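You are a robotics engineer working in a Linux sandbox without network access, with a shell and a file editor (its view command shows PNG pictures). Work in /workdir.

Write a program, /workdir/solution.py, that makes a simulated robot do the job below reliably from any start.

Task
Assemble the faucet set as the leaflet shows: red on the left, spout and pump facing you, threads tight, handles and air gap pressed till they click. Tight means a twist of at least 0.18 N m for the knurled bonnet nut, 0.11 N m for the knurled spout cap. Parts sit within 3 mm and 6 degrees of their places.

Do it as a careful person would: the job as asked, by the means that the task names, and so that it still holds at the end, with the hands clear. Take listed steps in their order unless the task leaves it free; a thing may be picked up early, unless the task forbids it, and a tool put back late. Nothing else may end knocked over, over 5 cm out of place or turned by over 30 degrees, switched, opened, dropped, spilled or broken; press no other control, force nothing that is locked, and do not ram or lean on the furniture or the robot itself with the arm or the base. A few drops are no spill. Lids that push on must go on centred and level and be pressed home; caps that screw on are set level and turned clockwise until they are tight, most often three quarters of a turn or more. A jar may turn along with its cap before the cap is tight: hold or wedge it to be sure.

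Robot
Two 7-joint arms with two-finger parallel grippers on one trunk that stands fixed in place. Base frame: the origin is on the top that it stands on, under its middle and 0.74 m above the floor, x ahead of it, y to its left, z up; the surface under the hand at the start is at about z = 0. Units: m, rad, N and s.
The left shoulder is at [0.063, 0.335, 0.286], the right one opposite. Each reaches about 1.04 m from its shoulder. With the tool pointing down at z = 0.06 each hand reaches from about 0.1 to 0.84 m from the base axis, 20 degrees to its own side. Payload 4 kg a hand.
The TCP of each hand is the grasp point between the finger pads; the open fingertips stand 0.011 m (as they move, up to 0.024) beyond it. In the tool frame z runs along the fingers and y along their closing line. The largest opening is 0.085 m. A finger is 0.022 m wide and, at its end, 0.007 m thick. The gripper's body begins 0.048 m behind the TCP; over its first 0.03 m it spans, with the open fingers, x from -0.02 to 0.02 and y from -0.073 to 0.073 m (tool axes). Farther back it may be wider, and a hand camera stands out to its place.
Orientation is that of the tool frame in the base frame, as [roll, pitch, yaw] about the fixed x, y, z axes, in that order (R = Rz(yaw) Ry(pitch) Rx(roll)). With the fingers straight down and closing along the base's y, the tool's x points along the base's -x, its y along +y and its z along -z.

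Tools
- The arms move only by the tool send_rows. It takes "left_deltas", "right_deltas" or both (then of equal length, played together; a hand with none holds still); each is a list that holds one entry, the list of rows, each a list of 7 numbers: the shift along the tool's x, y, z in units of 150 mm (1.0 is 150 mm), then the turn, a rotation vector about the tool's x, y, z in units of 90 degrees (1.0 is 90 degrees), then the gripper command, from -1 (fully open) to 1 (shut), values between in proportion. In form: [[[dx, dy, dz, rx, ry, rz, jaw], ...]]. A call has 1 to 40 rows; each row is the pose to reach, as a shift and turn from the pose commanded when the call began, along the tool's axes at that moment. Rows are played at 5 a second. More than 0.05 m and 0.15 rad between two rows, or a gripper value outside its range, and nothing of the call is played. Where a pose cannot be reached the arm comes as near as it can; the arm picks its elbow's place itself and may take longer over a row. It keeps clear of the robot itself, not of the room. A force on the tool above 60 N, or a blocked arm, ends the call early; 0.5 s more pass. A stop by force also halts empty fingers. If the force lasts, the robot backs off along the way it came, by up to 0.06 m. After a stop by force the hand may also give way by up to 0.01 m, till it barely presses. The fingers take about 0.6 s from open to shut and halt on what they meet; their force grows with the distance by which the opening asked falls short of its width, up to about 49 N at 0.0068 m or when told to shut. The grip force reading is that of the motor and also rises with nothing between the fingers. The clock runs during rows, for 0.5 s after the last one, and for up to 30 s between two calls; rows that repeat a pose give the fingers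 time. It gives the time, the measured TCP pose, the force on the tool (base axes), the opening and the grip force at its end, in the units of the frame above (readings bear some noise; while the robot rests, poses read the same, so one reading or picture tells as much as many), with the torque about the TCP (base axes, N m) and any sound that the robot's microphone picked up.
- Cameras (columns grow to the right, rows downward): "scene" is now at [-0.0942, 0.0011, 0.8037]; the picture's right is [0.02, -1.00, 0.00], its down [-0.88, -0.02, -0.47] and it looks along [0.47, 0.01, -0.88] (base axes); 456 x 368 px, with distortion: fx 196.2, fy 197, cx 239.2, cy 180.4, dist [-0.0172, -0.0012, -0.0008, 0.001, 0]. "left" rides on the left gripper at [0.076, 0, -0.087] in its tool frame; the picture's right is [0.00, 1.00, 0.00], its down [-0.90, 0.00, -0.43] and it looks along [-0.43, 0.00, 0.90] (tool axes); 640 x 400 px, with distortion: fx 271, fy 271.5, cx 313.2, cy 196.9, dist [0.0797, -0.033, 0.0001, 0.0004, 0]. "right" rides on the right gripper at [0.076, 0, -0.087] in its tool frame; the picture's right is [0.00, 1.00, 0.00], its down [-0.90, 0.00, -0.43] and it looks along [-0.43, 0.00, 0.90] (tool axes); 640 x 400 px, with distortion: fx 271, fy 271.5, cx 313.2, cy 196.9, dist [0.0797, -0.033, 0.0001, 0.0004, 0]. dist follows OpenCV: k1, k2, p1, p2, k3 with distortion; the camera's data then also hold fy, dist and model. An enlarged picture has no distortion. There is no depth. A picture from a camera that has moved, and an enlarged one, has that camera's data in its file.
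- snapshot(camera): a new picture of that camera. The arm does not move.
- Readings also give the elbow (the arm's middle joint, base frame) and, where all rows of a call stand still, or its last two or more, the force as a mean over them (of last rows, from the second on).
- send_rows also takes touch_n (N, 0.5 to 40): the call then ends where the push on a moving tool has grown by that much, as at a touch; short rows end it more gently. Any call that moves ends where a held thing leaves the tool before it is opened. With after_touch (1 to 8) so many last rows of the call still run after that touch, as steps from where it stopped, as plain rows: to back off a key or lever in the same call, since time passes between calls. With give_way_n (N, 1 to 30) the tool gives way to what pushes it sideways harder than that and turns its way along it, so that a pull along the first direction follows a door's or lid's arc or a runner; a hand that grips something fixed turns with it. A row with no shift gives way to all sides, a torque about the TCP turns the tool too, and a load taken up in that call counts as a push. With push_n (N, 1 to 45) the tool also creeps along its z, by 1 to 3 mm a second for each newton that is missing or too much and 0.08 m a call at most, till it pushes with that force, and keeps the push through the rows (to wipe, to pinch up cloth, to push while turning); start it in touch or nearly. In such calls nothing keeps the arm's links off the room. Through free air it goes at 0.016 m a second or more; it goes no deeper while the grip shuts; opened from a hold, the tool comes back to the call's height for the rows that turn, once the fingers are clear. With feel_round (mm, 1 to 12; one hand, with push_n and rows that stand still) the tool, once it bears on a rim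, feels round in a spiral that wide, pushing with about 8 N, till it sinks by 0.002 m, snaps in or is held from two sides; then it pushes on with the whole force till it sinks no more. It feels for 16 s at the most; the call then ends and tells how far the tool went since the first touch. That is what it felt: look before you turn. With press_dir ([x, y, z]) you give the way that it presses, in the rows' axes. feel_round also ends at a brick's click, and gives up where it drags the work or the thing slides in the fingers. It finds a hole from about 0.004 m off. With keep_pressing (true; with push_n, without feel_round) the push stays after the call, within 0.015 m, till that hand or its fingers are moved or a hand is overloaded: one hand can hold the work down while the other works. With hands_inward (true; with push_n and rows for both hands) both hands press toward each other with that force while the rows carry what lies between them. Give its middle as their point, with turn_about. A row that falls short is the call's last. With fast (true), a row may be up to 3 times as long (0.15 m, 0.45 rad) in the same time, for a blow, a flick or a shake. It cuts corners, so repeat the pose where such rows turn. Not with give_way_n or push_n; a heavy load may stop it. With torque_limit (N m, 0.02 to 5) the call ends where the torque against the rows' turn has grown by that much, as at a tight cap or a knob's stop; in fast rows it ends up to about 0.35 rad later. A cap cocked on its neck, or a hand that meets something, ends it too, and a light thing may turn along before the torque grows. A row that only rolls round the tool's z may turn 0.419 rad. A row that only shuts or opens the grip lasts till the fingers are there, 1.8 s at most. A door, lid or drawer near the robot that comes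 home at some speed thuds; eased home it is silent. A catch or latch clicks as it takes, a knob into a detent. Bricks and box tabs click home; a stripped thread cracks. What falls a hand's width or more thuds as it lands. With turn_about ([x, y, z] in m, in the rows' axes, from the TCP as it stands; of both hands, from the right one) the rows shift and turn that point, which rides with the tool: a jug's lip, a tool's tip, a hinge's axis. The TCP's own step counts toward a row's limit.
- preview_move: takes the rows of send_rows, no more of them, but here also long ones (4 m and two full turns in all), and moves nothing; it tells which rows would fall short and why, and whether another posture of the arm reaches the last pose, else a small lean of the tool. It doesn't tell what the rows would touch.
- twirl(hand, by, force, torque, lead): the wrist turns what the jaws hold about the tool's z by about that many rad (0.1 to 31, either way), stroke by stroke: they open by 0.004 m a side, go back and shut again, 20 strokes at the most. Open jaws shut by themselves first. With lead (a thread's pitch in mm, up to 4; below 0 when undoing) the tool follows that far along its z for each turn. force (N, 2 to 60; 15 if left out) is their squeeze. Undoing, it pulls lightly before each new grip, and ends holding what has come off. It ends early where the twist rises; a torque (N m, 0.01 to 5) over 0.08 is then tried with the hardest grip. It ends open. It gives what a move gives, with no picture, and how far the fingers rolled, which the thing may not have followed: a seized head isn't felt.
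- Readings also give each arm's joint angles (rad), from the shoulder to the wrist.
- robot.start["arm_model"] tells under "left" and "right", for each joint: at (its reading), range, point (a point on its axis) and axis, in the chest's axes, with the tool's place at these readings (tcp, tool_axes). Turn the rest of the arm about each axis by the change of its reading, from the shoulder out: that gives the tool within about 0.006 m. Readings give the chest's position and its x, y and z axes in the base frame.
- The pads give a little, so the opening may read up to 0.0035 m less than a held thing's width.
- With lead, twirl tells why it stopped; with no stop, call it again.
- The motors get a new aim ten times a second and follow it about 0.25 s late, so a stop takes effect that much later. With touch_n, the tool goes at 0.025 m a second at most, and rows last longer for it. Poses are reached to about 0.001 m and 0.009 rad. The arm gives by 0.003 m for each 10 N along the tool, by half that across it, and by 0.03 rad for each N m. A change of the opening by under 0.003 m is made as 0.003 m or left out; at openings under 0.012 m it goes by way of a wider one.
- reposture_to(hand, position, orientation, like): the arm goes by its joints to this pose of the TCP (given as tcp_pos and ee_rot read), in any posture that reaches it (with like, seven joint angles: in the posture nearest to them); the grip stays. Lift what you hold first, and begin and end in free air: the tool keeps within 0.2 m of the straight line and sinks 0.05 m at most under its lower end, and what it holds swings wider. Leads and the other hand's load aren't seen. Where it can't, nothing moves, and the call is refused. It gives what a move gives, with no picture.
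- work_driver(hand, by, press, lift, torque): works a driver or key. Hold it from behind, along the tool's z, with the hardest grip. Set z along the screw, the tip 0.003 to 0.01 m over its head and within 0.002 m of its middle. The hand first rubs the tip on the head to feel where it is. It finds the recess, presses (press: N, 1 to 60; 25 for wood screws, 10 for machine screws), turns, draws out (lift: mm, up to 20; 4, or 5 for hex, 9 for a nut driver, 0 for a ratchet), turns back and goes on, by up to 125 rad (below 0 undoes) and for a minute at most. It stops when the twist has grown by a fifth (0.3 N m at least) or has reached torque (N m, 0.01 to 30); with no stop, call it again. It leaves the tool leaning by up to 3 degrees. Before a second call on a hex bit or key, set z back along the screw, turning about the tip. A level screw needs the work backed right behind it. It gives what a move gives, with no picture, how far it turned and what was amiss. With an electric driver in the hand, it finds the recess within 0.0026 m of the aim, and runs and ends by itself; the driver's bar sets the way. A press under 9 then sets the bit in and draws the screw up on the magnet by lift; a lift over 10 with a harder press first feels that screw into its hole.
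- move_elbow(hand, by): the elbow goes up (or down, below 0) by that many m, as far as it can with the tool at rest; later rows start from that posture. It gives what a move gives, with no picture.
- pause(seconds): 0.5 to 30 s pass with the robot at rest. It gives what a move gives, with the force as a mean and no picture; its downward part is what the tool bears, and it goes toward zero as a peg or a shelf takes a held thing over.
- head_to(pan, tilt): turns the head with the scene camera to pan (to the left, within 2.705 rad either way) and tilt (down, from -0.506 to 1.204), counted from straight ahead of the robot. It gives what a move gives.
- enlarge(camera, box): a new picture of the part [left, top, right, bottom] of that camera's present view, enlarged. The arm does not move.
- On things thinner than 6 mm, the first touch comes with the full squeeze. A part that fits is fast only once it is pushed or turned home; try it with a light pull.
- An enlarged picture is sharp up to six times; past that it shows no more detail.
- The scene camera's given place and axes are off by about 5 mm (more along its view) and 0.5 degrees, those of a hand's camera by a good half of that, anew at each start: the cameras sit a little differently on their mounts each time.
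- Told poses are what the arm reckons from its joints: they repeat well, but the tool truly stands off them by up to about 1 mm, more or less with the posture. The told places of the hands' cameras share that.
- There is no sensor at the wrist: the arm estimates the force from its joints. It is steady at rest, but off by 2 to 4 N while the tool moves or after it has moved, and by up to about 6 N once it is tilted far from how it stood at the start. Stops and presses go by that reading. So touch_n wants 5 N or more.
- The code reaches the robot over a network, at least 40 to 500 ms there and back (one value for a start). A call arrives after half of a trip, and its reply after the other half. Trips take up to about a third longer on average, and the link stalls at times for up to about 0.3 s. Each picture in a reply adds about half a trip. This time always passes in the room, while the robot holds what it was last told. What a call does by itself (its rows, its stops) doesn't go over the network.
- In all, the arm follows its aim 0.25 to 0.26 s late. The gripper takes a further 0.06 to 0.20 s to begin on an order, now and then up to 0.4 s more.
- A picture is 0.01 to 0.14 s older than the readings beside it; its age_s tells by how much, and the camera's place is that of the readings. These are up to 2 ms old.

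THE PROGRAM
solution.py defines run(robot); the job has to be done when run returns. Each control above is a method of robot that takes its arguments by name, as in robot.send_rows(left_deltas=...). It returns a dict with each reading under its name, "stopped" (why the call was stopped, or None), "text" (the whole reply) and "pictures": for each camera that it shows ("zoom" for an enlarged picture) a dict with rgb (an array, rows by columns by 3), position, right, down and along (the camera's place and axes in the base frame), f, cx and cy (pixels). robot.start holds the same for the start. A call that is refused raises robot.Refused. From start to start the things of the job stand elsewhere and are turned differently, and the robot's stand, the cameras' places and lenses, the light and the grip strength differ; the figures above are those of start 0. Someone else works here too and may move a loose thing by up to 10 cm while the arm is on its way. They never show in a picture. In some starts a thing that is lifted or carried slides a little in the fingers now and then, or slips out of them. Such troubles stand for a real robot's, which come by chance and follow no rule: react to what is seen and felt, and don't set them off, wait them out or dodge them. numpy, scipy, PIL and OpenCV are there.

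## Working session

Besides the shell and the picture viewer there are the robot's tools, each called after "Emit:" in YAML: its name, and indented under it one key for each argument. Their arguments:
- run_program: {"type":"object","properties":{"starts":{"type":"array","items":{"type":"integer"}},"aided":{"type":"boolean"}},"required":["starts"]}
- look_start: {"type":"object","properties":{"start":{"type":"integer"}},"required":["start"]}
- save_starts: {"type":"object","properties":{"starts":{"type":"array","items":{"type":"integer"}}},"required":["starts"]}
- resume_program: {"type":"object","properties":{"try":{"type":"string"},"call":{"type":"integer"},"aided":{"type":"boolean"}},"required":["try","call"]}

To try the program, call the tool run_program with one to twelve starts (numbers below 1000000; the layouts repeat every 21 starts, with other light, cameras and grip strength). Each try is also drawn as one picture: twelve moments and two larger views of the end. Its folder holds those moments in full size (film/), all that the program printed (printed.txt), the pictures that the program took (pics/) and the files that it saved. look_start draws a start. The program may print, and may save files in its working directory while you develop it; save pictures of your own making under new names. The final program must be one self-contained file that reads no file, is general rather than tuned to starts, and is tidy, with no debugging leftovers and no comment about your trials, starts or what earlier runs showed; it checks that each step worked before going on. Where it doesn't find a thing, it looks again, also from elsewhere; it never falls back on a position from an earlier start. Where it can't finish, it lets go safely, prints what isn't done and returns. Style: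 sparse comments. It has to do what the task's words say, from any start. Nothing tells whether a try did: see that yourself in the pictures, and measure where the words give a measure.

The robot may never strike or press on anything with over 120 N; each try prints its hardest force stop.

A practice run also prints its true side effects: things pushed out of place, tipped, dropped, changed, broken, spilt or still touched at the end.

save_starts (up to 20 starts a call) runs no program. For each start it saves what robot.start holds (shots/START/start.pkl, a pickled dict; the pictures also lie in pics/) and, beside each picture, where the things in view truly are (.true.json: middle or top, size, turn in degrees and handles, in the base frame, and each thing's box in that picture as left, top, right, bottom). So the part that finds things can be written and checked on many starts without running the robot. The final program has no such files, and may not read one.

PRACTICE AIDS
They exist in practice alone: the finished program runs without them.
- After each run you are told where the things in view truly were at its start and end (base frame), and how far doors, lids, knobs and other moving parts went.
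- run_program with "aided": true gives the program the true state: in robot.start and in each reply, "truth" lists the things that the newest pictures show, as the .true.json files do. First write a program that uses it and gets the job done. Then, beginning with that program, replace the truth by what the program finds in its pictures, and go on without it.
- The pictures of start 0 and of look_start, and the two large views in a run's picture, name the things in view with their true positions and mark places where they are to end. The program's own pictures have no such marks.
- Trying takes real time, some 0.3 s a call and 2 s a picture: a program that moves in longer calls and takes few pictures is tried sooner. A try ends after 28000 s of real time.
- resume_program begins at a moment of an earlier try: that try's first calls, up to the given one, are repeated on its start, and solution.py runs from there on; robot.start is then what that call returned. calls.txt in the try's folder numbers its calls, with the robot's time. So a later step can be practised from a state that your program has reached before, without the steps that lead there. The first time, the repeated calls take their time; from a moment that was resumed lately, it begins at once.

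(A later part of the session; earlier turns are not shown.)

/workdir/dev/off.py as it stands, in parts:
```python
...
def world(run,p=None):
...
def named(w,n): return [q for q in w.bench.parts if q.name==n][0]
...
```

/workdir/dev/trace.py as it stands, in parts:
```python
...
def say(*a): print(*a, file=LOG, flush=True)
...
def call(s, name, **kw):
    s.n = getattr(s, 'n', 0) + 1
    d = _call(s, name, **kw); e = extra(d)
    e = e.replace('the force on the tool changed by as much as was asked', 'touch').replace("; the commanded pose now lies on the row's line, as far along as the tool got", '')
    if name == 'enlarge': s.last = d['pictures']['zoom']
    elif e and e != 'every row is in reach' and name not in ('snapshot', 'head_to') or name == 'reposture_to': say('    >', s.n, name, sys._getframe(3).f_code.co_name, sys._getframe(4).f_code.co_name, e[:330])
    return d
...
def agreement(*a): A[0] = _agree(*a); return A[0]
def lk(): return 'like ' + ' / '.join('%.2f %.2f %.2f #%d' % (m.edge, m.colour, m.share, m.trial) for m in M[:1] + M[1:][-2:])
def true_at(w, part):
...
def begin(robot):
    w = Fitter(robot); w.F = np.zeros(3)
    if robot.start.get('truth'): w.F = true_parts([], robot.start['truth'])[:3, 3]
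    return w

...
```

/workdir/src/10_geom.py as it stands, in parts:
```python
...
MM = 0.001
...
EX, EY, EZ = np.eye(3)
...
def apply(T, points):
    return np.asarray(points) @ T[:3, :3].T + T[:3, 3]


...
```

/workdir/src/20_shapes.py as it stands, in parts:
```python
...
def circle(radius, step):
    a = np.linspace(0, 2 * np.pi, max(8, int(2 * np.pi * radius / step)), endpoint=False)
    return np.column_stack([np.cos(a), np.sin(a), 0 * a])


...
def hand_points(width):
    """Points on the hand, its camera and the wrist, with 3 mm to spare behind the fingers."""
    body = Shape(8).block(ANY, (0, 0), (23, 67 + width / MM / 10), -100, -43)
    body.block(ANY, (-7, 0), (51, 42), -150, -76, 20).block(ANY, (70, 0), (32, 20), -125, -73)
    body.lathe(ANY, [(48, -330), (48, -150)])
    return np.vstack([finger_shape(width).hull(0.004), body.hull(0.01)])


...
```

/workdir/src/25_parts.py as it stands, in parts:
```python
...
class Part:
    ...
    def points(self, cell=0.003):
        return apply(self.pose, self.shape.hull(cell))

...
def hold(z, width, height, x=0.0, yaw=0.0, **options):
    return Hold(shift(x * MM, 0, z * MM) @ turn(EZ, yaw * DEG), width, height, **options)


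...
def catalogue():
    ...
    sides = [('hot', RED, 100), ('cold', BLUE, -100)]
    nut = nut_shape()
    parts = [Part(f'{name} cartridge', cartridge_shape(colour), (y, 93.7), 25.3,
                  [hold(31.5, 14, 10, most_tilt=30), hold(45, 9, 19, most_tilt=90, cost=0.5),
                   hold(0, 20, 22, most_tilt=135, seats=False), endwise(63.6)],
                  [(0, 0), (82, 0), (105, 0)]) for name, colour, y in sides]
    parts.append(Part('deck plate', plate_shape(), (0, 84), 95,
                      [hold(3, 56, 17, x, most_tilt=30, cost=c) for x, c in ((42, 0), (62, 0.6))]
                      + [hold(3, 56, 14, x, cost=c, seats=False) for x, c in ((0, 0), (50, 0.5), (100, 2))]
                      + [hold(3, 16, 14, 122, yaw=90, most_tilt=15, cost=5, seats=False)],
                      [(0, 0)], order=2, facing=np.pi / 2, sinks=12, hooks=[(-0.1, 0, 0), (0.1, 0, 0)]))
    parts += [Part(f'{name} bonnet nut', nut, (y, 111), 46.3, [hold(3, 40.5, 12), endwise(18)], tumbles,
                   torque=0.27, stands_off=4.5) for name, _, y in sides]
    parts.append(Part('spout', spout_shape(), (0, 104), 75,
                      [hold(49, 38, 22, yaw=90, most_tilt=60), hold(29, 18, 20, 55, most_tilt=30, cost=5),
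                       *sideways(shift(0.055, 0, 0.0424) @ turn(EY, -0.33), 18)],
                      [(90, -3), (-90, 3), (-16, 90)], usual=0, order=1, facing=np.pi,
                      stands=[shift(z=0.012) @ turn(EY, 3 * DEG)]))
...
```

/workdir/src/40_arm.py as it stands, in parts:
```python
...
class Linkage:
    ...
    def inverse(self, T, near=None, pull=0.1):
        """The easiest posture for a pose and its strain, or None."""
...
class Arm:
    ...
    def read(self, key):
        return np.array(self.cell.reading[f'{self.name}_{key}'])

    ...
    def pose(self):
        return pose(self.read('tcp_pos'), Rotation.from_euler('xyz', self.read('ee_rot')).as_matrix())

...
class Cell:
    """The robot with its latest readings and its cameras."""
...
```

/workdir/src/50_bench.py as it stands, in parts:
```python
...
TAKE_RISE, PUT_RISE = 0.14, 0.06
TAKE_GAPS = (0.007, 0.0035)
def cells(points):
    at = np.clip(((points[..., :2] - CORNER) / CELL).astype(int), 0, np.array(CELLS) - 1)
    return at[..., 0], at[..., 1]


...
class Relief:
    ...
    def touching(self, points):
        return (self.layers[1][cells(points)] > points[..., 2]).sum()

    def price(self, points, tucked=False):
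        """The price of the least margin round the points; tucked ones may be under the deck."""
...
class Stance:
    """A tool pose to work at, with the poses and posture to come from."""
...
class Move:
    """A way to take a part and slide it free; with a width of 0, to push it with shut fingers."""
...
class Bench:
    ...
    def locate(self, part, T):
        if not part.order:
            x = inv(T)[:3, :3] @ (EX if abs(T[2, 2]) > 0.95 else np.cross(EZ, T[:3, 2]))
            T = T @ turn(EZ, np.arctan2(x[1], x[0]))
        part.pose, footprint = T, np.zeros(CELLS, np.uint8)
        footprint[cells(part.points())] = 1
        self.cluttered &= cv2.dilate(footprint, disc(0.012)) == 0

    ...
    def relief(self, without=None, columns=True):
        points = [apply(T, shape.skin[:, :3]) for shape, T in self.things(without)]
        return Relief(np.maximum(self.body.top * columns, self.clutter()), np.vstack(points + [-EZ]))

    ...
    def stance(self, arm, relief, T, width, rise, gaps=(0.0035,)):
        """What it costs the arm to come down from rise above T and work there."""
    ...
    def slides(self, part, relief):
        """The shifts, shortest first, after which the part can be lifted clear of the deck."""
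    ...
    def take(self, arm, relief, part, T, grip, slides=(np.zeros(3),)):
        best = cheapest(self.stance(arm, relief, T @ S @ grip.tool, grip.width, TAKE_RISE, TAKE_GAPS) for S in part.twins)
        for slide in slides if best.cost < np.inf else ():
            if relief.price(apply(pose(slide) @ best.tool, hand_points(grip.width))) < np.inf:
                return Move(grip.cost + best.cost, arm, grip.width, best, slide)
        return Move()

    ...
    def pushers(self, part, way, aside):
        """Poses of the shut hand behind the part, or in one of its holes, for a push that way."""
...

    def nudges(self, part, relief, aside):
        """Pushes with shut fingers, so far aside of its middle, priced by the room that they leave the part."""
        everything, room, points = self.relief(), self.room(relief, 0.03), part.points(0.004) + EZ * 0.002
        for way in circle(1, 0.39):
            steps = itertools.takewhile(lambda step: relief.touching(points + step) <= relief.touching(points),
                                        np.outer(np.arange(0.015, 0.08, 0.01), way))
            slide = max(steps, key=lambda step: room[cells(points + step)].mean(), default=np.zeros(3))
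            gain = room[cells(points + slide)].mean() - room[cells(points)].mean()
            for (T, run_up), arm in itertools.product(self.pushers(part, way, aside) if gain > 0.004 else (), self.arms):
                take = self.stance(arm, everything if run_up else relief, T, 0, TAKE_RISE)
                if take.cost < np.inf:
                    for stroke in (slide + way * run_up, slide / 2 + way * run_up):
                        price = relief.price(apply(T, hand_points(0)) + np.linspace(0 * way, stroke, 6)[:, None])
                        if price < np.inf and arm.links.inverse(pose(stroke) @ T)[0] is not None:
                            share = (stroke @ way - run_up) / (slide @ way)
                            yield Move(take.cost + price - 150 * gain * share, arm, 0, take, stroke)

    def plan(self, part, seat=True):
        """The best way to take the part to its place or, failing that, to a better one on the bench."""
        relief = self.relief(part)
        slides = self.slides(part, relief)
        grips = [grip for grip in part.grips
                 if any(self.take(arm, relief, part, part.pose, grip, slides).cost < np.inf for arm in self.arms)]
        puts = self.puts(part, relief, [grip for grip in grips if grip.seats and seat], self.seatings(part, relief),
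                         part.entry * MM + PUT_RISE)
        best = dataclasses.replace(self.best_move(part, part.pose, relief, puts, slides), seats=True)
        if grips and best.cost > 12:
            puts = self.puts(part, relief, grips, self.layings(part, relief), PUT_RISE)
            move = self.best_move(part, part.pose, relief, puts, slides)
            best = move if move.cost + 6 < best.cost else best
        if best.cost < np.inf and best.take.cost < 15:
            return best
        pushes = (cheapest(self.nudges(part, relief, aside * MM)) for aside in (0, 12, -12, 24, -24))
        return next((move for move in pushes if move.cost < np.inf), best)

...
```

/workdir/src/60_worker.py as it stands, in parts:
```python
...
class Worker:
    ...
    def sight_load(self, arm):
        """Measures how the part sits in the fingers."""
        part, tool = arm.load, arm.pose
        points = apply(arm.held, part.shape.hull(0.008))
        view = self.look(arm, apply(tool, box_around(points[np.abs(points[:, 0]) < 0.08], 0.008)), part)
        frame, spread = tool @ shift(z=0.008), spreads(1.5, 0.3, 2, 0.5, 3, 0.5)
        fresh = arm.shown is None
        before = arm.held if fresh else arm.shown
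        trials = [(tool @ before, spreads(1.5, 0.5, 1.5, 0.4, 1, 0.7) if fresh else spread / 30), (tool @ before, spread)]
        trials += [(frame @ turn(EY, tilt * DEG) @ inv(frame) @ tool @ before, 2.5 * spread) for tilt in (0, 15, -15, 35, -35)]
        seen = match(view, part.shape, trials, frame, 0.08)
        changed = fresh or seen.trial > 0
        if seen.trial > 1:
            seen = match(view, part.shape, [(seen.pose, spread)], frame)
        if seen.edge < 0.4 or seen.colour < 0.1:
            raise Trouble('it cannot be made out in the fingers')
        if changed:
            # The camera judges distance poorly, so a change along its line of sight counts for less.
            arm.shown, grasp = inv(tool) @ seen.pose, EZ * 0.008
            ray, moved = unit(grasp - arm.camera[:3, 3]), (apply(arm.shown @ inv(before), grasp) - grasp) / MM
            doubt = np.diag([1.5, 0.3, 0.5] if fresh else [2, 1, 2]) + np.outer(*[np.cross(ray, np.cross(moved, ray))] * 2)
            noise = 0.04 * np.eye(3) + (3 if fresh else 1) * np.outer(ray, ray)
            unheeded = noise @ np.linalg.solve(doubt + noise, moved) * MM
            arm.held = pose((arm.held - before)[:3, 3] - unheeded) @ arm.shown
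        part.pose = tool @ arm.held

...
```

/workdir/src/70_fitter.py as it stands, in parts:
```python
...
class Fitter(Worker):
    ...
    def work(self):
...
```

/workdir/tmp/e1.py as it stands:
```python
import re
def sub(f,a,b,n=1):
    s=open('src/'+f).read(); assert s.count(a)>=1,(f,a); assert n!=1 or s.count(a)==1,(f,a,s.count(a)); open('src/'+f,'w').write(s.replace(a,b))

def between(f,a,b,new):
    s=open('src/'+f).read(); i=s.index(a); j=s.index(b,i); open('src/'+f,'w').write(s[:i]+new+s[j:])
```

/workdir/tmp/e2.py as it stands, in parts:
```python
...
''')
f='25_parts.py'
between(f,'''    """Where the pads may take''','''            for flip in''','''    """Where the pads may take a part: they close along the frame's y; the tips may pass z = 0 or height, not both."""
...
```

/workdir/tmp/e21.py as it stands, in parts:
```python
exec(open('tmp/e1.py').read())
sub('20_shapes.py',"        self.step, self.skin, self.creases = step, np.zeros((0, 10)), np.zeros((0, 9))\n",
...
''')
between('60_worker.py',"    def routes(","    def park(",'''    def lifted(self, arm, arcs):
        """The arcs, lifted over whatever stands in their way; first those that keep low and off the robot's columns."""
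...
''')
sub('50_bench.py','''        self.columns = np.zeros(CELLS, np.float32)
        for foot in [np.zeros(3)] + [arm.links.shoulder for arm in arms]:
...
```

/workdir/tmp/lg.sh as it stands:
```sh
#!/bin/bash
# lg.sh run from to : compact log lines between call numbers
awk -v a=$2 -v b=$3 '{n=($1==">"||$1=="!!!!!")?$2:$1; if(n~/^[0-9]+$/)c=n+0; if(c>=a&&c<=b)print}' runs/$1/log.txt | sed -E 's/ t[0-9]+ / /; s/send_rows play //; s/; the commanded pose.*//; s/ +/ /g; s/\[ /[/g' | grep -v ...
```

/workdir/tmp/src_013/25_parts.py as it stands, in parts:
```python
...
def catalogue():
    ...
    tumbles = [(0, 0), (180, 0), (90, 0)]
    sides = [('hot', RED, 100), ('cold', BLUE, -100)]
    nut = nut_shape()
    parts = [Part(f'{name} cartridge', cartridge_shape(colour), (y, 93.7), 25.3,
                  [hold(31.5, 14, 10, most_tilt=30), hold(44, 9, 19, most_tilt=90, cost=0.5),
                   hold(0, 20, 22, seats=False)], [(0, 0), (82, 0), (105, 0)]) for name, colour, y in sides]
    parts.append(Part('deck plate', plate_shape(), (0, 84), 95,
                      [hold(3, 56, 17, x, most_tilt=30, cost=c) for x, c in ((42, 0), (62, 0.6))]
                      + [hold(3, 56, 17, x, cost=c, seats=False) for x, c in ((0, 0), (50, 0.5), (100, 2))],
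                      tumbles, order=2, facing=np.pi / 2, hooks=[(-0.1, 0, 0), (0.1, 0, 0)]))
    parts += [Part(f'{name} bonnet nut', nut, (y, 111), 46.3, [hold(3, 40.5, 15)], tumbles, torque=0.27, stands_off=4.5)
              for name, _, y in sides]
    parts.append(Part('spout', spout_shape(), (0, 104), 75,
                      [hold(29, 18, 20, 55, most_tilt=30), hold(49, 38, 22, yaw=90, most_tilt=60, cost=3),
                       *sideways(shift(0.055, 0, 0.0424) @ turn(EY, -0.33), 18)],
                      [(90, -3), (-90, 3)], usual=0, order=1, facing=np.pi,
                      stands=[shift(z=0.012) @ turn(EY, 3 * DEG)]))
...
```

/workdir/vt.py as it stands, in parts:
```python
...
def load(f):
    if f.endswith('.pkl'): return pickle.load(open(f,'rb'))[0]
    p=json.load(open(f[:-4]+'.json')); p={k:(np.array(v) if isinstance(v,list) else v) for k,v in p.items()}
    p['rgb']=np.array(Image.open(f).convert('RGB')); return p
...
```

View /workdir/tmp/a.png

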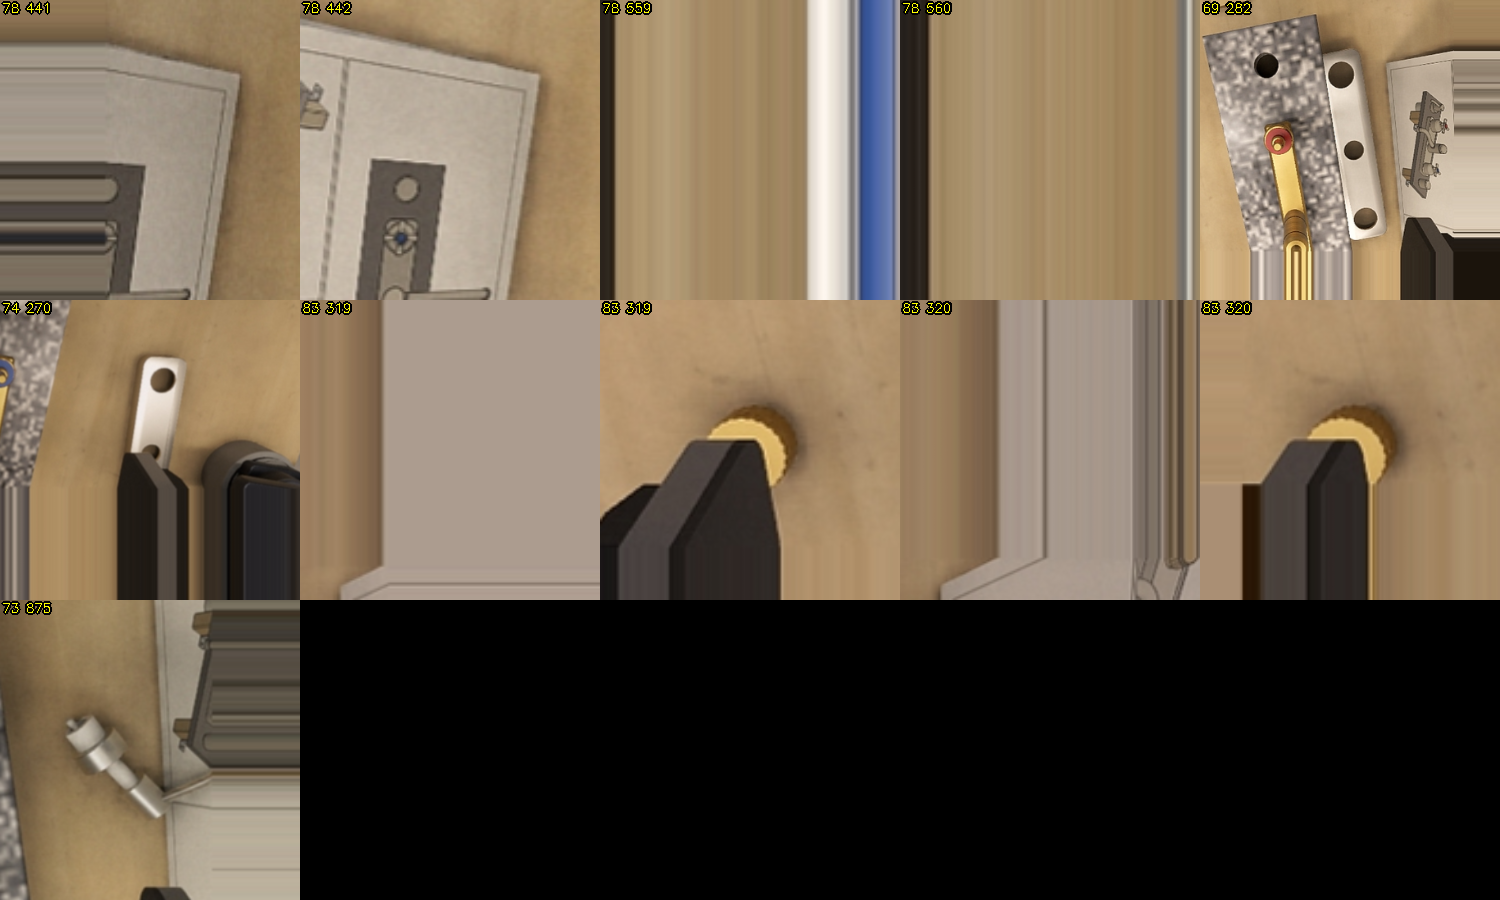

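```bash
cd /workdir; ls runs/016_start78/film; python3 - <<'E'
import pickle,glob,numpy as np,cv2
np.set_printoptions(precision=3,suppress=True)
for f in sorted(glob.glob('runs/016_start78/v04[234]*.pk')):
    p=pickle.load(open(f,'rb')); print(f[-22:],p['tool'][:3,3],p['deck'][:3,3])
fs=sorted(glob.glob('runs/016_start78/film/*'))
ims=[cv2.imread(f) for f in fs[-2:]]
print([i.shape for i in ims]); cv2.imwrite('tmp/a.png',np.hstack([cv2.resize(i,(760,int(760*i.shape[0]/i.shape[1]))) for i in ims]))
E
grep -n -A3 -B6 "held thing left" runs/016_start78/log.txt | cut -c1-170 | tail -12; python3 tmp/p5.py 016_start69:219 2>&1 | tail; cat tmp/p5.py
```

```text
art78/v0422_confirm.pk [ 0.629 -0.473  0.076] [ 0.365 -0.2    0.   ]
78/v0428_sight_load.pk [ 0.628 -0.473  0.065] [ 0.365 -0.2    0.   ]
rt78/v0441_revisits.pk [ 0.377 -0.297  0.37 ] [ 0.365 -0.2    0.   ]
rt78/v0442_revisits.pk [ 0.377 -0.297  0.37 ] [ 0.365 -0.2    0.   ]
art78/v0446_confirm.pk [ 0.432 -0.332  0.276] [ 0.365 -0.2    0.   ]
_start78/v0447_spot.pk [ 0.432 -0.332  0.276] [ 0.365 -0.2    0.   ]
[]
111-211 t312 seek deck plate [ 134.6 -170.3   -0.1] err[ 3.6 -1.3 -0.1] lean 0/0
--
242-428 load w36.9 moved [-0.1  1.2  0.1] [-0.1 -0.   0. ]  like 0.92 0.95 0.98 #0 err[ 2.   3.2 -0.4] lean 0/0
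243-    > 430 preview_move carry seat right hand would fall short: row 18, 19, 20, 21, 22, 23, 24, 25, 26, 27, 28 (row 18: joint 6, 7 at its end (1 is at the shoulder); s
244-    > 431 preview_move carry seat right hand would fall short: row 17, 18, 19, 20, 21, 22, 23, 24, 25, 26, 27 (row 17: joint 6, 7 at its end (1 is at the shoulder); s
245-    > 432 preview_move carry seat right hand would fall short: row 18, 19, 20, 21, 22, 23, 24, 25, 26, 27 (row 18: joint 6, 7 at its end (1 is at the shoulder); short
246-    > 433 preview_move carry seat right hand would fall short: row 16, 17, 18, 19, 20, 21, 22, 23, 24, 25, 26, 27 (row 16: joint 6, 7 at its end (1 is at the shoulder
247-    > 434 preview_move carry seat right hand would fall short: row 17, 18, 19, 20, 21, 22, 23, 24, 25, 26, 27, 28 (row 17: joint 6, 7 at its end (1 is at the shoulder
248:    > 435 send_rows play line heard: thud | stopped in row 5 (right hand): the held thing left the tool; the commanded pose is now the measured one
249-!!!!! 435 spout cap it slipped out of the fingers
250-===== spout cap real 800
251-442 t825 seek spout cap [ 398.  -312.4  127.9] err[-181.   -12.4  101. ] lean 180/0
016_start69:219 deck plate at [93.12 53.88 14.1 ] lean 0 NONE 2s hot handle
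exec(open('dev/off.py').read())
for a in sys.argv[1:]:
    s,n=a.split(':'); run=sorted(glob.glob('runs/*_start'+s))[-1].split('/')[1] if '_' not in s else s
    f=[f for f in sorted(glob.glob(f'runs/{run}/v*_spot.pk')) if int(f.split('/v')[1][:4])<=int(n)][-1]
    p=pickle.load(open(f,'rb')); w=world(run,p); part=named(w,p['job']); b=w.bench
    if part.pose is None: print(a,'no pose'); continue
    b.locate(part,part.pose); t=time.time(); m=b.plan(part)
    print(a,part.name,'at',apply(inv(b.pose),part.middle)/MM,'lean %.0f'%(lean_of(part.pose)/DEG),'NONE' if m.cost==np.inf else '%s w%.0f tilt %.0f cost %.1f take %.1f seats %s slide %s'%(m.arm.name,m.width/MM,180-lean_of(m.take.tool)/DEG,m.cost,m.take.cost,m.seats,m.slide/MM),'%.0fs'%(time.time()-t),getattr(b.neighbour(part),'name',None),flush=True)ls: cannot access 'runs/016_start78/film': No such file or directory
Traceback (most recent call last):
  File "<stdin>", line 7, in <module>
ValueError: need at least one array to concatenate
```

View /workdir/tmp/a.png

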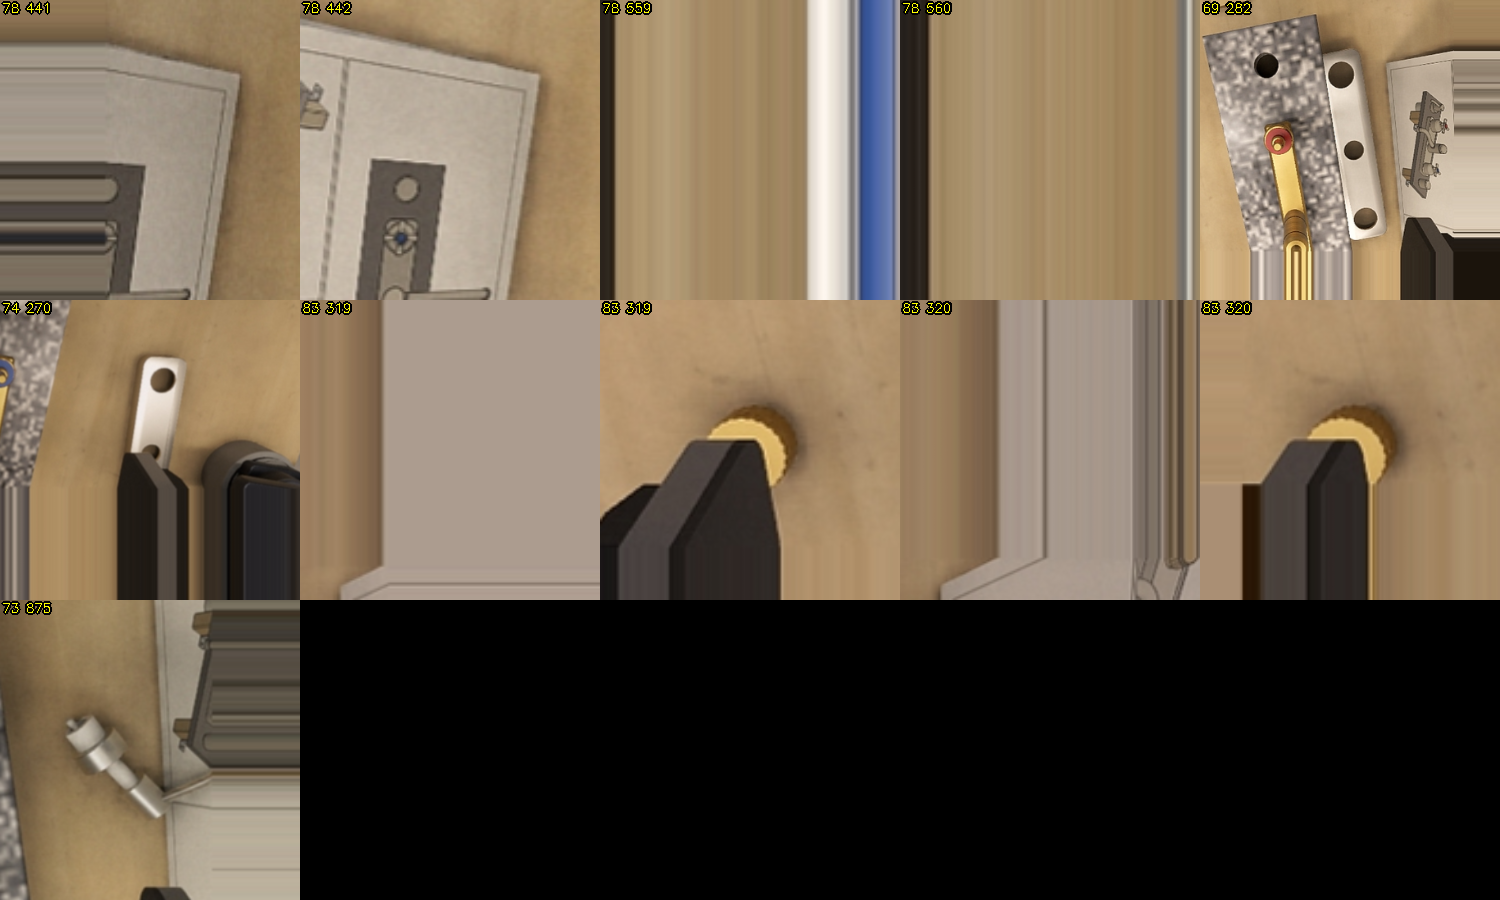

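```bash
cd /workdir; ls runs/018_start73 runs/018_start73/film runs/016_start78 | grep -v "^v[0-9]" | head -40; python3 tmp/v11.py 016_start69 219; cat tmp/v11.py
```

```text
runs/016_start78:
calls.txt
film.png
log.txt
printed.txt
solution.py

runs/018_start73:
calls.txt
film
film.png
pics
printed.txt
solution.py
x_open.jpg

runs/018_start73/film:
00_0s.png
01_34s.png
02_78s.png
03_125s.png
04_217s.png
05_304s.png
06_483s.png
07_668s.png
08_873s.png
09_1020s.png
10_1204s.png
11_1404s.png
016_start69 runs/016_start69/v0219_spot.pk [93.12 53.88 14.1 ]
exec(open('tmp/v9.py').read().split("if __name__")[0])
ims=[]
for run,n in zip(sys.argv[1::2],sys.argv[2::2]):
    run='014_start'+run if len(run)<4 else run
    f=[f for f in sorted(glob.glob(f'runs/{run}/v*_spot.pk')) if int(f.split('/v')[1][:4])<=int(n)][-1]
    p=pic(f); w=world(run,p); part=named(w,p['job'])
    print(run,f,part.pose is not None and apply(inv(w.bench.pose),part.middle)/MM)
    a=cv2.resize(hm(w,part.middle,100),(280,280),interpolation=0); b=cv2.resize(p['rgb'][:,:,::-1],(448,280),interpolation=cv2.INTER_AREA)
    ims.append(label(np.hstack([a,b]),run[-7:]+' '+n))
sheet(ims,2)
```

View /workdir/tmp/a.png

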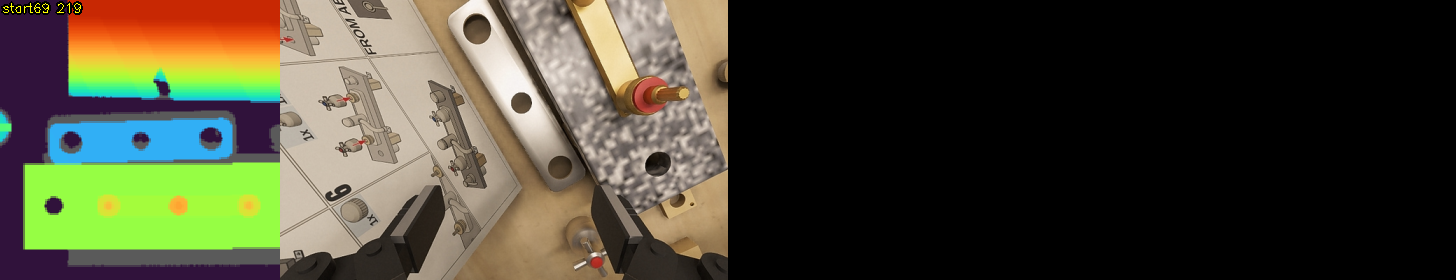

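```bash
cd /workdir; cat > tmp/p6.py <<'E'
exec(open('dev/off.py').read())
run='016_start69'; p=pickle.load(open(f'runs/{run}/v0219_spot.pk','rb')); w=world(run,p); part=named(w,p['job']); b=w.bench; b.locate(part,part.pose)
r=b.relief(part); sl=b.slides(part,r); print('slides',len(sl),sl[:3], 'deck',b.pose[:3,3])
G=[g for g in part.grips if g.width<.02]; print(len(G))
for g in G:
    for S in part.twins:
        T=part.pose@S@g.tool; print(T[:3,3]/MM,[r.price(apply(T,hand_points(g.width+k)),True) for k in (.007,.014)],[round(b.stance(a,r,T,g.width,TAKE_RISE,TAKE_GAPS).cost,1) for a in w.arms],[round(b.take(a,r,part,part.pose,g,sl).cost,1) for a in w.arms])
room=b.room(r,.03); points=part.points(.004)+EZ*.002
for way in circle(1,.39):
    steps=list(itertools.takewhile(lambda s:r.touching(points+s)<=r.touching(points),np.outer(np.arange(.015,.08,.01),way)))
    print(way,len(steps),r.touching(points),[round((room[cells(points+s)].mean()-room[cells(points)].mean())/MM,1) for s in steps[-1:]])
E
python3 tmp/p6.py
```

```text
slides 7 [array([0.01, 0.  , 0.  ]), array([0.01, 0.01, 0.  ]), array([0.01, 0.01, 0.  ])] deck [0.36 0.05 0.  ]
0
[1. 0. 0.] 1 45 [np.float64(2.1)]
[0.92 0.38 0.  ] 2 45 [np.float64(1.8)]
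[0.71 0.71 0.  ] 3 45 [np.float64(1.6)]
[0.38 0.92 0.  ] 5 45 [np.float64(0.7)]
[0. 1. 0.] 5 45 [np.float64(-2.3)]
[-0.38  0.92  0.  ] 0 45 []
[-0.71  0.71  0.  ] 0 45 []
[-0.92  0.38  0.  ] 0 45 []
[-1.  0.  0.] 0 45 []
[-0.92 -0.38  0.  ] 0 45 []
[-0.71 -0.71  0.  ] 0 45 []
[-0.38 -0.92  0.  ] 0 45 []
[-0. -1.  0.] 7 45 [np.float64(-0.6)]
[ 0.38 -0.92  0.  ] 5 45 [np.float64(0.9)]
[ 0.71 -0.71  0.  ] 3 45 [np.float64(0.6)]
[ 0.92 -0.38  0.  ] 2 45 [np.float64(1.3)]
```

```bash
cd /workdir; grep -l "w16 " runs/01*/log.txt; for f in $(grep -l "approach.* w16 " runs/01*/log.txt); do echo $f; grep -A9 "approach.* w16 " $f | sed -E 's/ +/ /g' | cut -c1-160 | head -24; done; tmp/lg.sh 016_start67 200 330 'preview_move|reposture|confirm|sight_place' 150 | awk '/===== deck plate/{f=1} f' | head -30
```

```text
===== deck plate real 373
258 approach right w56 open 70 tilt 0 cost 1.7 0.3 seats True at [212.3 45.7 22.9] slide [0. 0. 0.]
260 reach_in miss [-0.2 0.2 -0.2]
264 load w52.9 moved [12.3 1.9 -14.5] [0.2 -21.2 -0.9] like 0.57 0.74 0.60 #4 / 0.57 0.76 0.60 #0 err[1.5 9.2 53.4] lean 22/0
!!!!! 264 deck plate it cannot be put there as it sits in the fingers
 > 265 line stopped in row 1 (right hand): the held thing left the tool
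===== deck plate real 395
296 seek deck plate [226.8 -14.6 -0.1] err[2.7 -1.6 -0.1] lean 0/0
310 approach left w56 open 70 tilt 0 cost 1.3 0.5 seats True at [210.6 45. 23.2] slide [0. 0. 0.]
312 reach_in miss [0.1 -0.4 -0.2]
316 load w55.9 moved [0.7 0.4 0.5] [0. 0.1 -0.1] like 0.83 1.00 0.70 #0 err[0.1 -2.1 -0.5] lean 0/0
```

```bash
cd /workdir; for r in runs/*_start{6,27,48,69}; do echo $r; [ -f $r/log.txt ] && awk '/^=====/{job=$2" "$3} job=="deck plate"' $r/log.txt | grep -E "approach|!!!!!|sink| load " | sed -E 's/ +/ /g' | cut -c1-150 | head -12; done
```

```text
runs/008_start6
runs/012_start27
runs/013_start27
!!!!! 130 deck plate there is no way to take it
!!!!! 156 deck plate there is no way to take it
!!!!! 182 deck plate there is no way to take it
!!!!! 208 deck plate there is no way to take it
!!!!! 234 deck plate there is no way to take it
!!!!! 260 deck plate there is no way to take it
runs/014_start48
116 t257 approach left w19 open 33 tilt 0 cost 11.9 6.1 seats False at [452.7 223.2 27.6] slide [15. 0. 0.]
!!!!! 119 deck plate the fingers did not get it
128 t274 approach left w19 open 33 tilt 0 cost 15.9 10.1 seats False at [452.6 220.3 27.6] slide [15. 0. 0.]
!!!!! 131 deck plate the fingers did not get it
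!!!!! 160 deck plate there is no way to take it
!!!!! 189 deck plate there is no way to take it
211 t421 approach left w19 open 33 tilt 0 cost 19.9 14.1 seats False at [452.5 216.5 27.6] slide [15. 0. 0.]
!!!!! 214 deck plate the fingers did not get it
!!!!! 243 deck plate there is no way to take it
runs/016_start69
232 t273 approach ASIDE hot handleleft w49 open 63 tilt 0 cost 0.8 0.0 seats False at [474.9 317.6 29.3] slide [0. 0. 0.]
238 load w48.8 moved [0.2 1.3 0.4] [0.2 0.1 0. ] like 0.96 0.80 0.99 #0 err[2.7 0.3 0.4] lean 0/0
242 load w48.8 moved [-1.5 -0.6 -0.6] [-0.4 -0.1 -0.1] like 0.94 0.92 0.99 #1 err[-0.6 0.6 0.1] lean 0/0
!!!!! 275 deck plate there is no way to take it
!!!!! 323 deck plate there is no way to take it
!!!!! 370 deck plate there is no way to take it
!!!!! 417 deck plate there is no way to take it
!!!!! 464 deck plate there is no way to take it
!!!!! 511 deck plate there is no way to take it
!!!!! 558 deck plate there is no way to take it
!!!!! 605 deck plate there is no way to take it
!!!!! 652 deck plate there is no way to take it
```

```bash
cd /workdir; cat > tmp/e22.py <<'E'
exec(open('tmp/e1.py').read())
between('50_bench.py',"    def nudges(","    def plan(",'''    def nudges(self, part, relief, aside):
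        """Pushes with shut fingers, so far aside of its middle, priced by the room that they leave the part."""
        everything, room, points = self.relief(), self.room(relief, 0.03), part.points(0.004) + EZ * 0.002

        def gain(step):
            return room[cells(points + step)].mean() - room[cells(points)].mean()

        for way in circle(1, 0.39):
            steps = list(itertools.takewhile(lambda step: relief.touching(points + step) <= relief.touching(points),
                                             np.outer(np.arange(0.015, 0.24, 0.01), way)))
            push, drag = (max(some, key=gain, default=0 * way) for some in (steps[:7], steps))
            for (T, run_up), arm in itertools.product(self.pushers(part, way, aside), self.arms):
                slide = push if run_up else drag
                take = self.stance(arm, everything if run_up else relief, T, 0, TAKE_RISE) if gain(slide) > 0.004 else Stance()
                for step in (slide, slide * 0.75, slide / 2) if take.cost < np.inf else ():
                    stroke = step + way * run_up
                    price = relief.price(apply(T, hand_points(0)) + np.linspace(0 * way, stroke, 10)[:, None])
                    if price < np.inf and gain(step) > 0.002 and arm.links.inverse(pose(stroke) @ T)[0] is not None:
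                        yield Move(take.cost + price - 150 * gain(step), arm, 0, take, stroke)

''')
sub('50_bench.py','''            for (T, run_up), arm in itertools.product(self.pushers(part, way, aside), self.arms):
                slide = push if run_up else drag
                take = self.stance(arm, everything if run_up else relief, T, 0, TAKE_RISE) if gain(slide) > 0.004 else Stance()
                for step in (slide, slide * 0.75, slide / 2) if take.cost < np.inf else ():
                    stroke = step + way * run_up
                    price = relief.price(apply(T, hand_points(0)) + np.linspace(0 * way, stroke, 10)[:, None])
                    if price < np.inf and gain(step) > 0.002 and arm.links.inverse(pose(stroke) @ T)[0] is not None:
                        yield Move(take.cost + price - 150 * gain(step), arm, 0, take, stroke)
''','''            for (T, run_up), arm in itertools.product(self.pushers(part, way, aside) if gain(drag) > 0.004 else (), self.arms):
                take = self.stance(arm, everything if run_up else relief, T, 0, TAKE_RISE)
                for step in np.outer((1, 0.75, 0.5), push if run_up else drag) if take.cost < np.inf else ():
                    stroke = step + way * run_up
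                    price = relief.price(apply(T, hand_points(0)) + np.linspace(0 * way, stroke, 10)[:, None])
                    if price < np.inf and gain(step) > 0.003 and arm.links.inverse(pose(stroke) @ T)[0] is not None:
                        yield Move(take.cost + price - 150 * gain(step), arm, 0, take, stroke)
''')
sub('25_parts.py','''((0, 0), (50, 0.5), (100, 2))]
                      + [hold(3, 16, 14, 122, yaw=90, most_tilt=15, cost=5, seats=False)],''','''((0, 0), (50, 0.5), (100, 2))],''')
E
python3 tmp/e22.py; python3 tmp/p5.py 016_start69:219 016_start69:260 016_start69:330; python3 - <<'E'
import cv2,glob,numpy as np
fs=sorted(glob.glob('runs/018_start73/film/*')); im=cv2.imread(fs[0]); print(im.shape)
a=cv2.imread('runs/016_start78/film.png'); print(a.shape); cv2.imwrite('tmp/a.png',a[int(a.shape[0]*.55):])
E
```

```text
016_start69:219 deck plate at [93.12 53.88 14.1 ] lean 0 NONE 2s hot handle
016_start69:260 deck plate at [93.34 54.21 14.06] lean 0 left w0 tilt 0 cost -0.1 take 0.9 seats False slide [  0. 165.   0.] 1s None
016_start69:330 deck plate at [94.75 51.82 14.15] lean 0 left w0 tilt 0 cost 0.0 take 0.9 seats False slide [  0. 165.   0.] 1s None
(400, 640, 3)
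(1000, 1280, 3)
```

View /workdir/tmp/a.png

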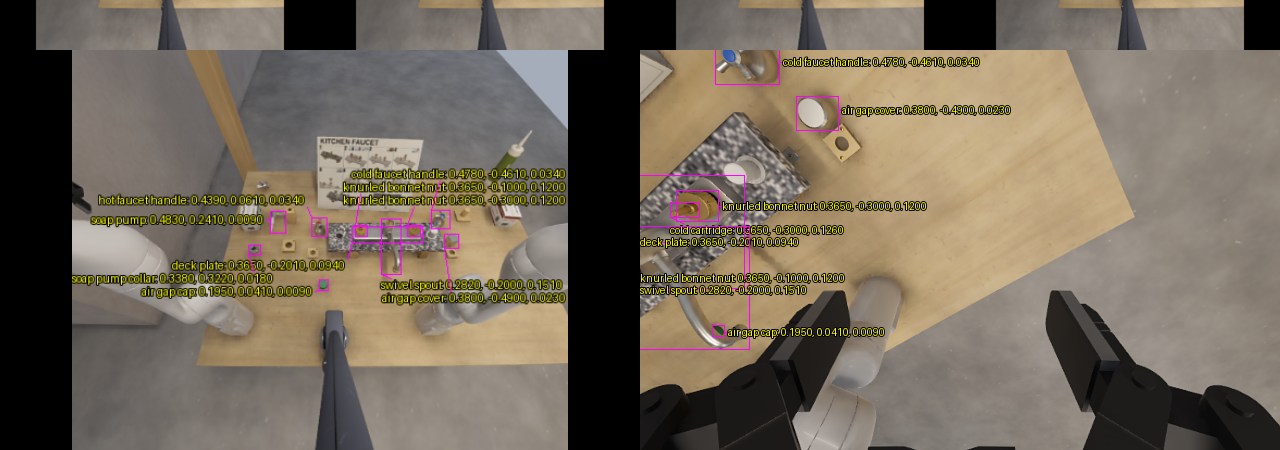

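```bash
cd /workdir; X='preview_move|reposture|sight_place'; tmp/lg.sh 016_start74 235 275 "$X" 160; echo; tmp/lg.sh 016_start78 195 215 "$X" 160; echo; tmp/lg.sh 016_start77 245 280 "$X" 160; echo; for r in 82 83; do grep -B3 -A3 "made out" runs/016_start$r/log.txt | grep -vE "$X" | sed -E 's/ +/ /g' | cut -c1-160; done
```

```text
246 confirm True like 0.74 0.98 1.00 #0 err[-0.1 -2.2 -0.1] lean 0/0
250 confirm True like 0.75 0.98 0.98 #0 err[-0.3 -1.7 -0. ] lean 0/0
250 approach right w56 open 70 tilt 0 cost 0.9 0.0 seats True at [191. 27. 23.2] slide [0. 0. 0.]
 > 252 line stopped in row 13 (right hand): touch
!!!!! 252 deck plate the fingers met something on the way down
===== deck plate real 366
263 confirm False like 0.39 0.02 1.00 #0 / 0.21 0.25 0.94 #0 / 0.38 0.02 1.00 #0 err[59.7 -21.7 -0. ] lean 0/0
271 seek deck plate [140.3 -9.2 -0. ] err[2.3 3.8 -0. ] lean 0/0

195 confirm True like 0.84 0.99 0.99 #0 err[1.3 -2.1 -0.1] lean 0/0
199 confirm True like 0.81 1.00 0.97 #0 err[0.9 -1.9 -0.1] lean 0/0
199 approach left w56 open 70 tilt 0 cost 0.9 0.0 seats True at [180.2 -132.2 23. ] slide [0. 0. 0.]
201 reach_in miss [-0.3 -0.6 -0.7]
 > 204 line stopped in row 3 (left hand): the held thing left the tool
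!!!!! 204 deck plate it slipped out of the fingers
===== deck plate real 340
211 seek deck plate [134.6 -170.3 -0.1] err[3.6 -1.3 -0.1] lean 0/0

266 confirm False like 0.03 0.00 1.00 #0 / 0.02 0.00 1.00 #0 / 0.04 0.00 1.00 #0 err[-92.8 6.3 -0.2] lean 0/0
271 seek hot bonnet nut [333.6 -359.7 -0.1] err[0.6 2.3 -0.1] lean 0/0
275 confirm True like 0.96 0.99 1.00 #2 / 0.33 0.74 1.00 #0 / 0.82 0.96 1.00 #0 err[1.1 0.8 -3.9] lean 2/0
279 confirm True like 0.90 0.96 1.00 #0 / 0.41 0.68 1.00 #0 / 0.91 0.95 1.00 #0 err[0.7 0.8 -0.1] lean 0/0
279 approach right w40 open 54 tilt 15 cost 1.3 0.2 seats True at [339.1 -359.8 27.7] slide [0. 0. 0.]

 feel went [ 1.4 -1.5 -19.7] tip 111.7 foot 106.8 F [0.1 0.6 1.2] [-20. 3. -6.]
 push went [-0.2 -0.4 -0.2] tip 111.5 foot 106.6 F [-1.8 3.9 8.6] [-18. 7. -7.]
511 load w34.5 moved [0. 0. 0.] [0. 0. 0.] like 0.00 0.70 0.00 #0 err[ 0.1 -1. -0.5] lean 0/0
!!!!! 511 air gap cap it cannot be made out in the fingers
303 t379 approach right w40 open 54 tilt 15 cost 1.1 0.0 seats True at [177.3 62.9 27.6] slide [0. 0. 0.]
305 t384 reach_in miss [ 0.4 0.2 -0.9]
309 load w30.7 moved [ 0. -0. -0.] [0. 0. 0.] like 0.36 0.30 0.87 #0 err[-1.3 9.8 39.9] lean 0/0
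!!!!! 309 hot bonnet nut it cannot be made out in the fingers
 > 310 send_rows play line stopped in row 1 (right hand): the held thing left the tool; the commanded pose is now the measured one
===== hot bonnet nut real 470
320 t414 seek hot bonnet nut [177.1 48. 0.1] err[ 0.1 -0. 0.1] lean 0/0
```

```bash
cd /workdir; cat > tmp/e23.py <<'E'
exec(open('tmp/e1.py').read())
sub('60_worker.py','''        changed = fresh or seen.trial > 0
''','''        if seen.share < 0.15:
            return
        changed = fresh or seen.trial > 0
''')
E
python3 tmp/e23.py
cat > dev/t6.py <<'E'
class Late(BaseException): pass
_c2 = Cell.call
def _timed(s, name, **kw):
    if s.reading['time_s'] > 4500: raise Late()
    return _c2(s, name, **kw)
Cell.call = _timed
def run(robot):
    w = begin(robot)
    try: w.work()
    except Late: print('LATE')
    except Exception: say(traceback.format_exc()); print(traceback.format_exc()[-300:])
    finally: print('real %.0f sim %.0f' % (time.time() - T0, w.cell.reading['time_s']), [p.name for p in w.bench.parts if not p.fitted])
E
sed -i 's/sys._getframe(3).f_code.co_name, sys._getframe(4).f_code.co_name, e\[:330\]/sys._getframe(4).f_code.co_name, sys._getframe(5).f_code.co_name, e[:330]/' dev/trace.py
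sed -i "s/'%.2f %.2f %.2f #%d' % (m.edge, m.colour, m.share, m.trial)/'%.2f %.2f %.2f w%.1f #%d' % (m.edge, m.colour, m.share, m.weight, m.trial)/" dev/trace.py
grep -n "identify\|guesses\|revisits\|scans" dev/*.py; OMP_NUM_THREADS=1 timeout 560 python3 dev/mock.py 1 'hot bonnet' 'air gap cover' 2>&1 | tail -15 | cut -c1-200
```

```text
dev/t4.py:1:_id = Worker.identify
dev/t4.py:2:def identify(w, views, parts, fallen=False):
dev/t4.py:9:Worker.identify = identify
dev/trace.py:30:             parts={q.name: (q.pose, q.fitted) for q in w.bench.parts}, job=getattr(w, 'job', None), load=arm.load and arm.load.name, held=arm.held, shown=arm.shown, clutter=np.packbits([w.bench.bare, w.bench.cluttered]) if why in ('spot', 'scans', 'confirm') else None, ignored=[q.name for q in ignored])
```

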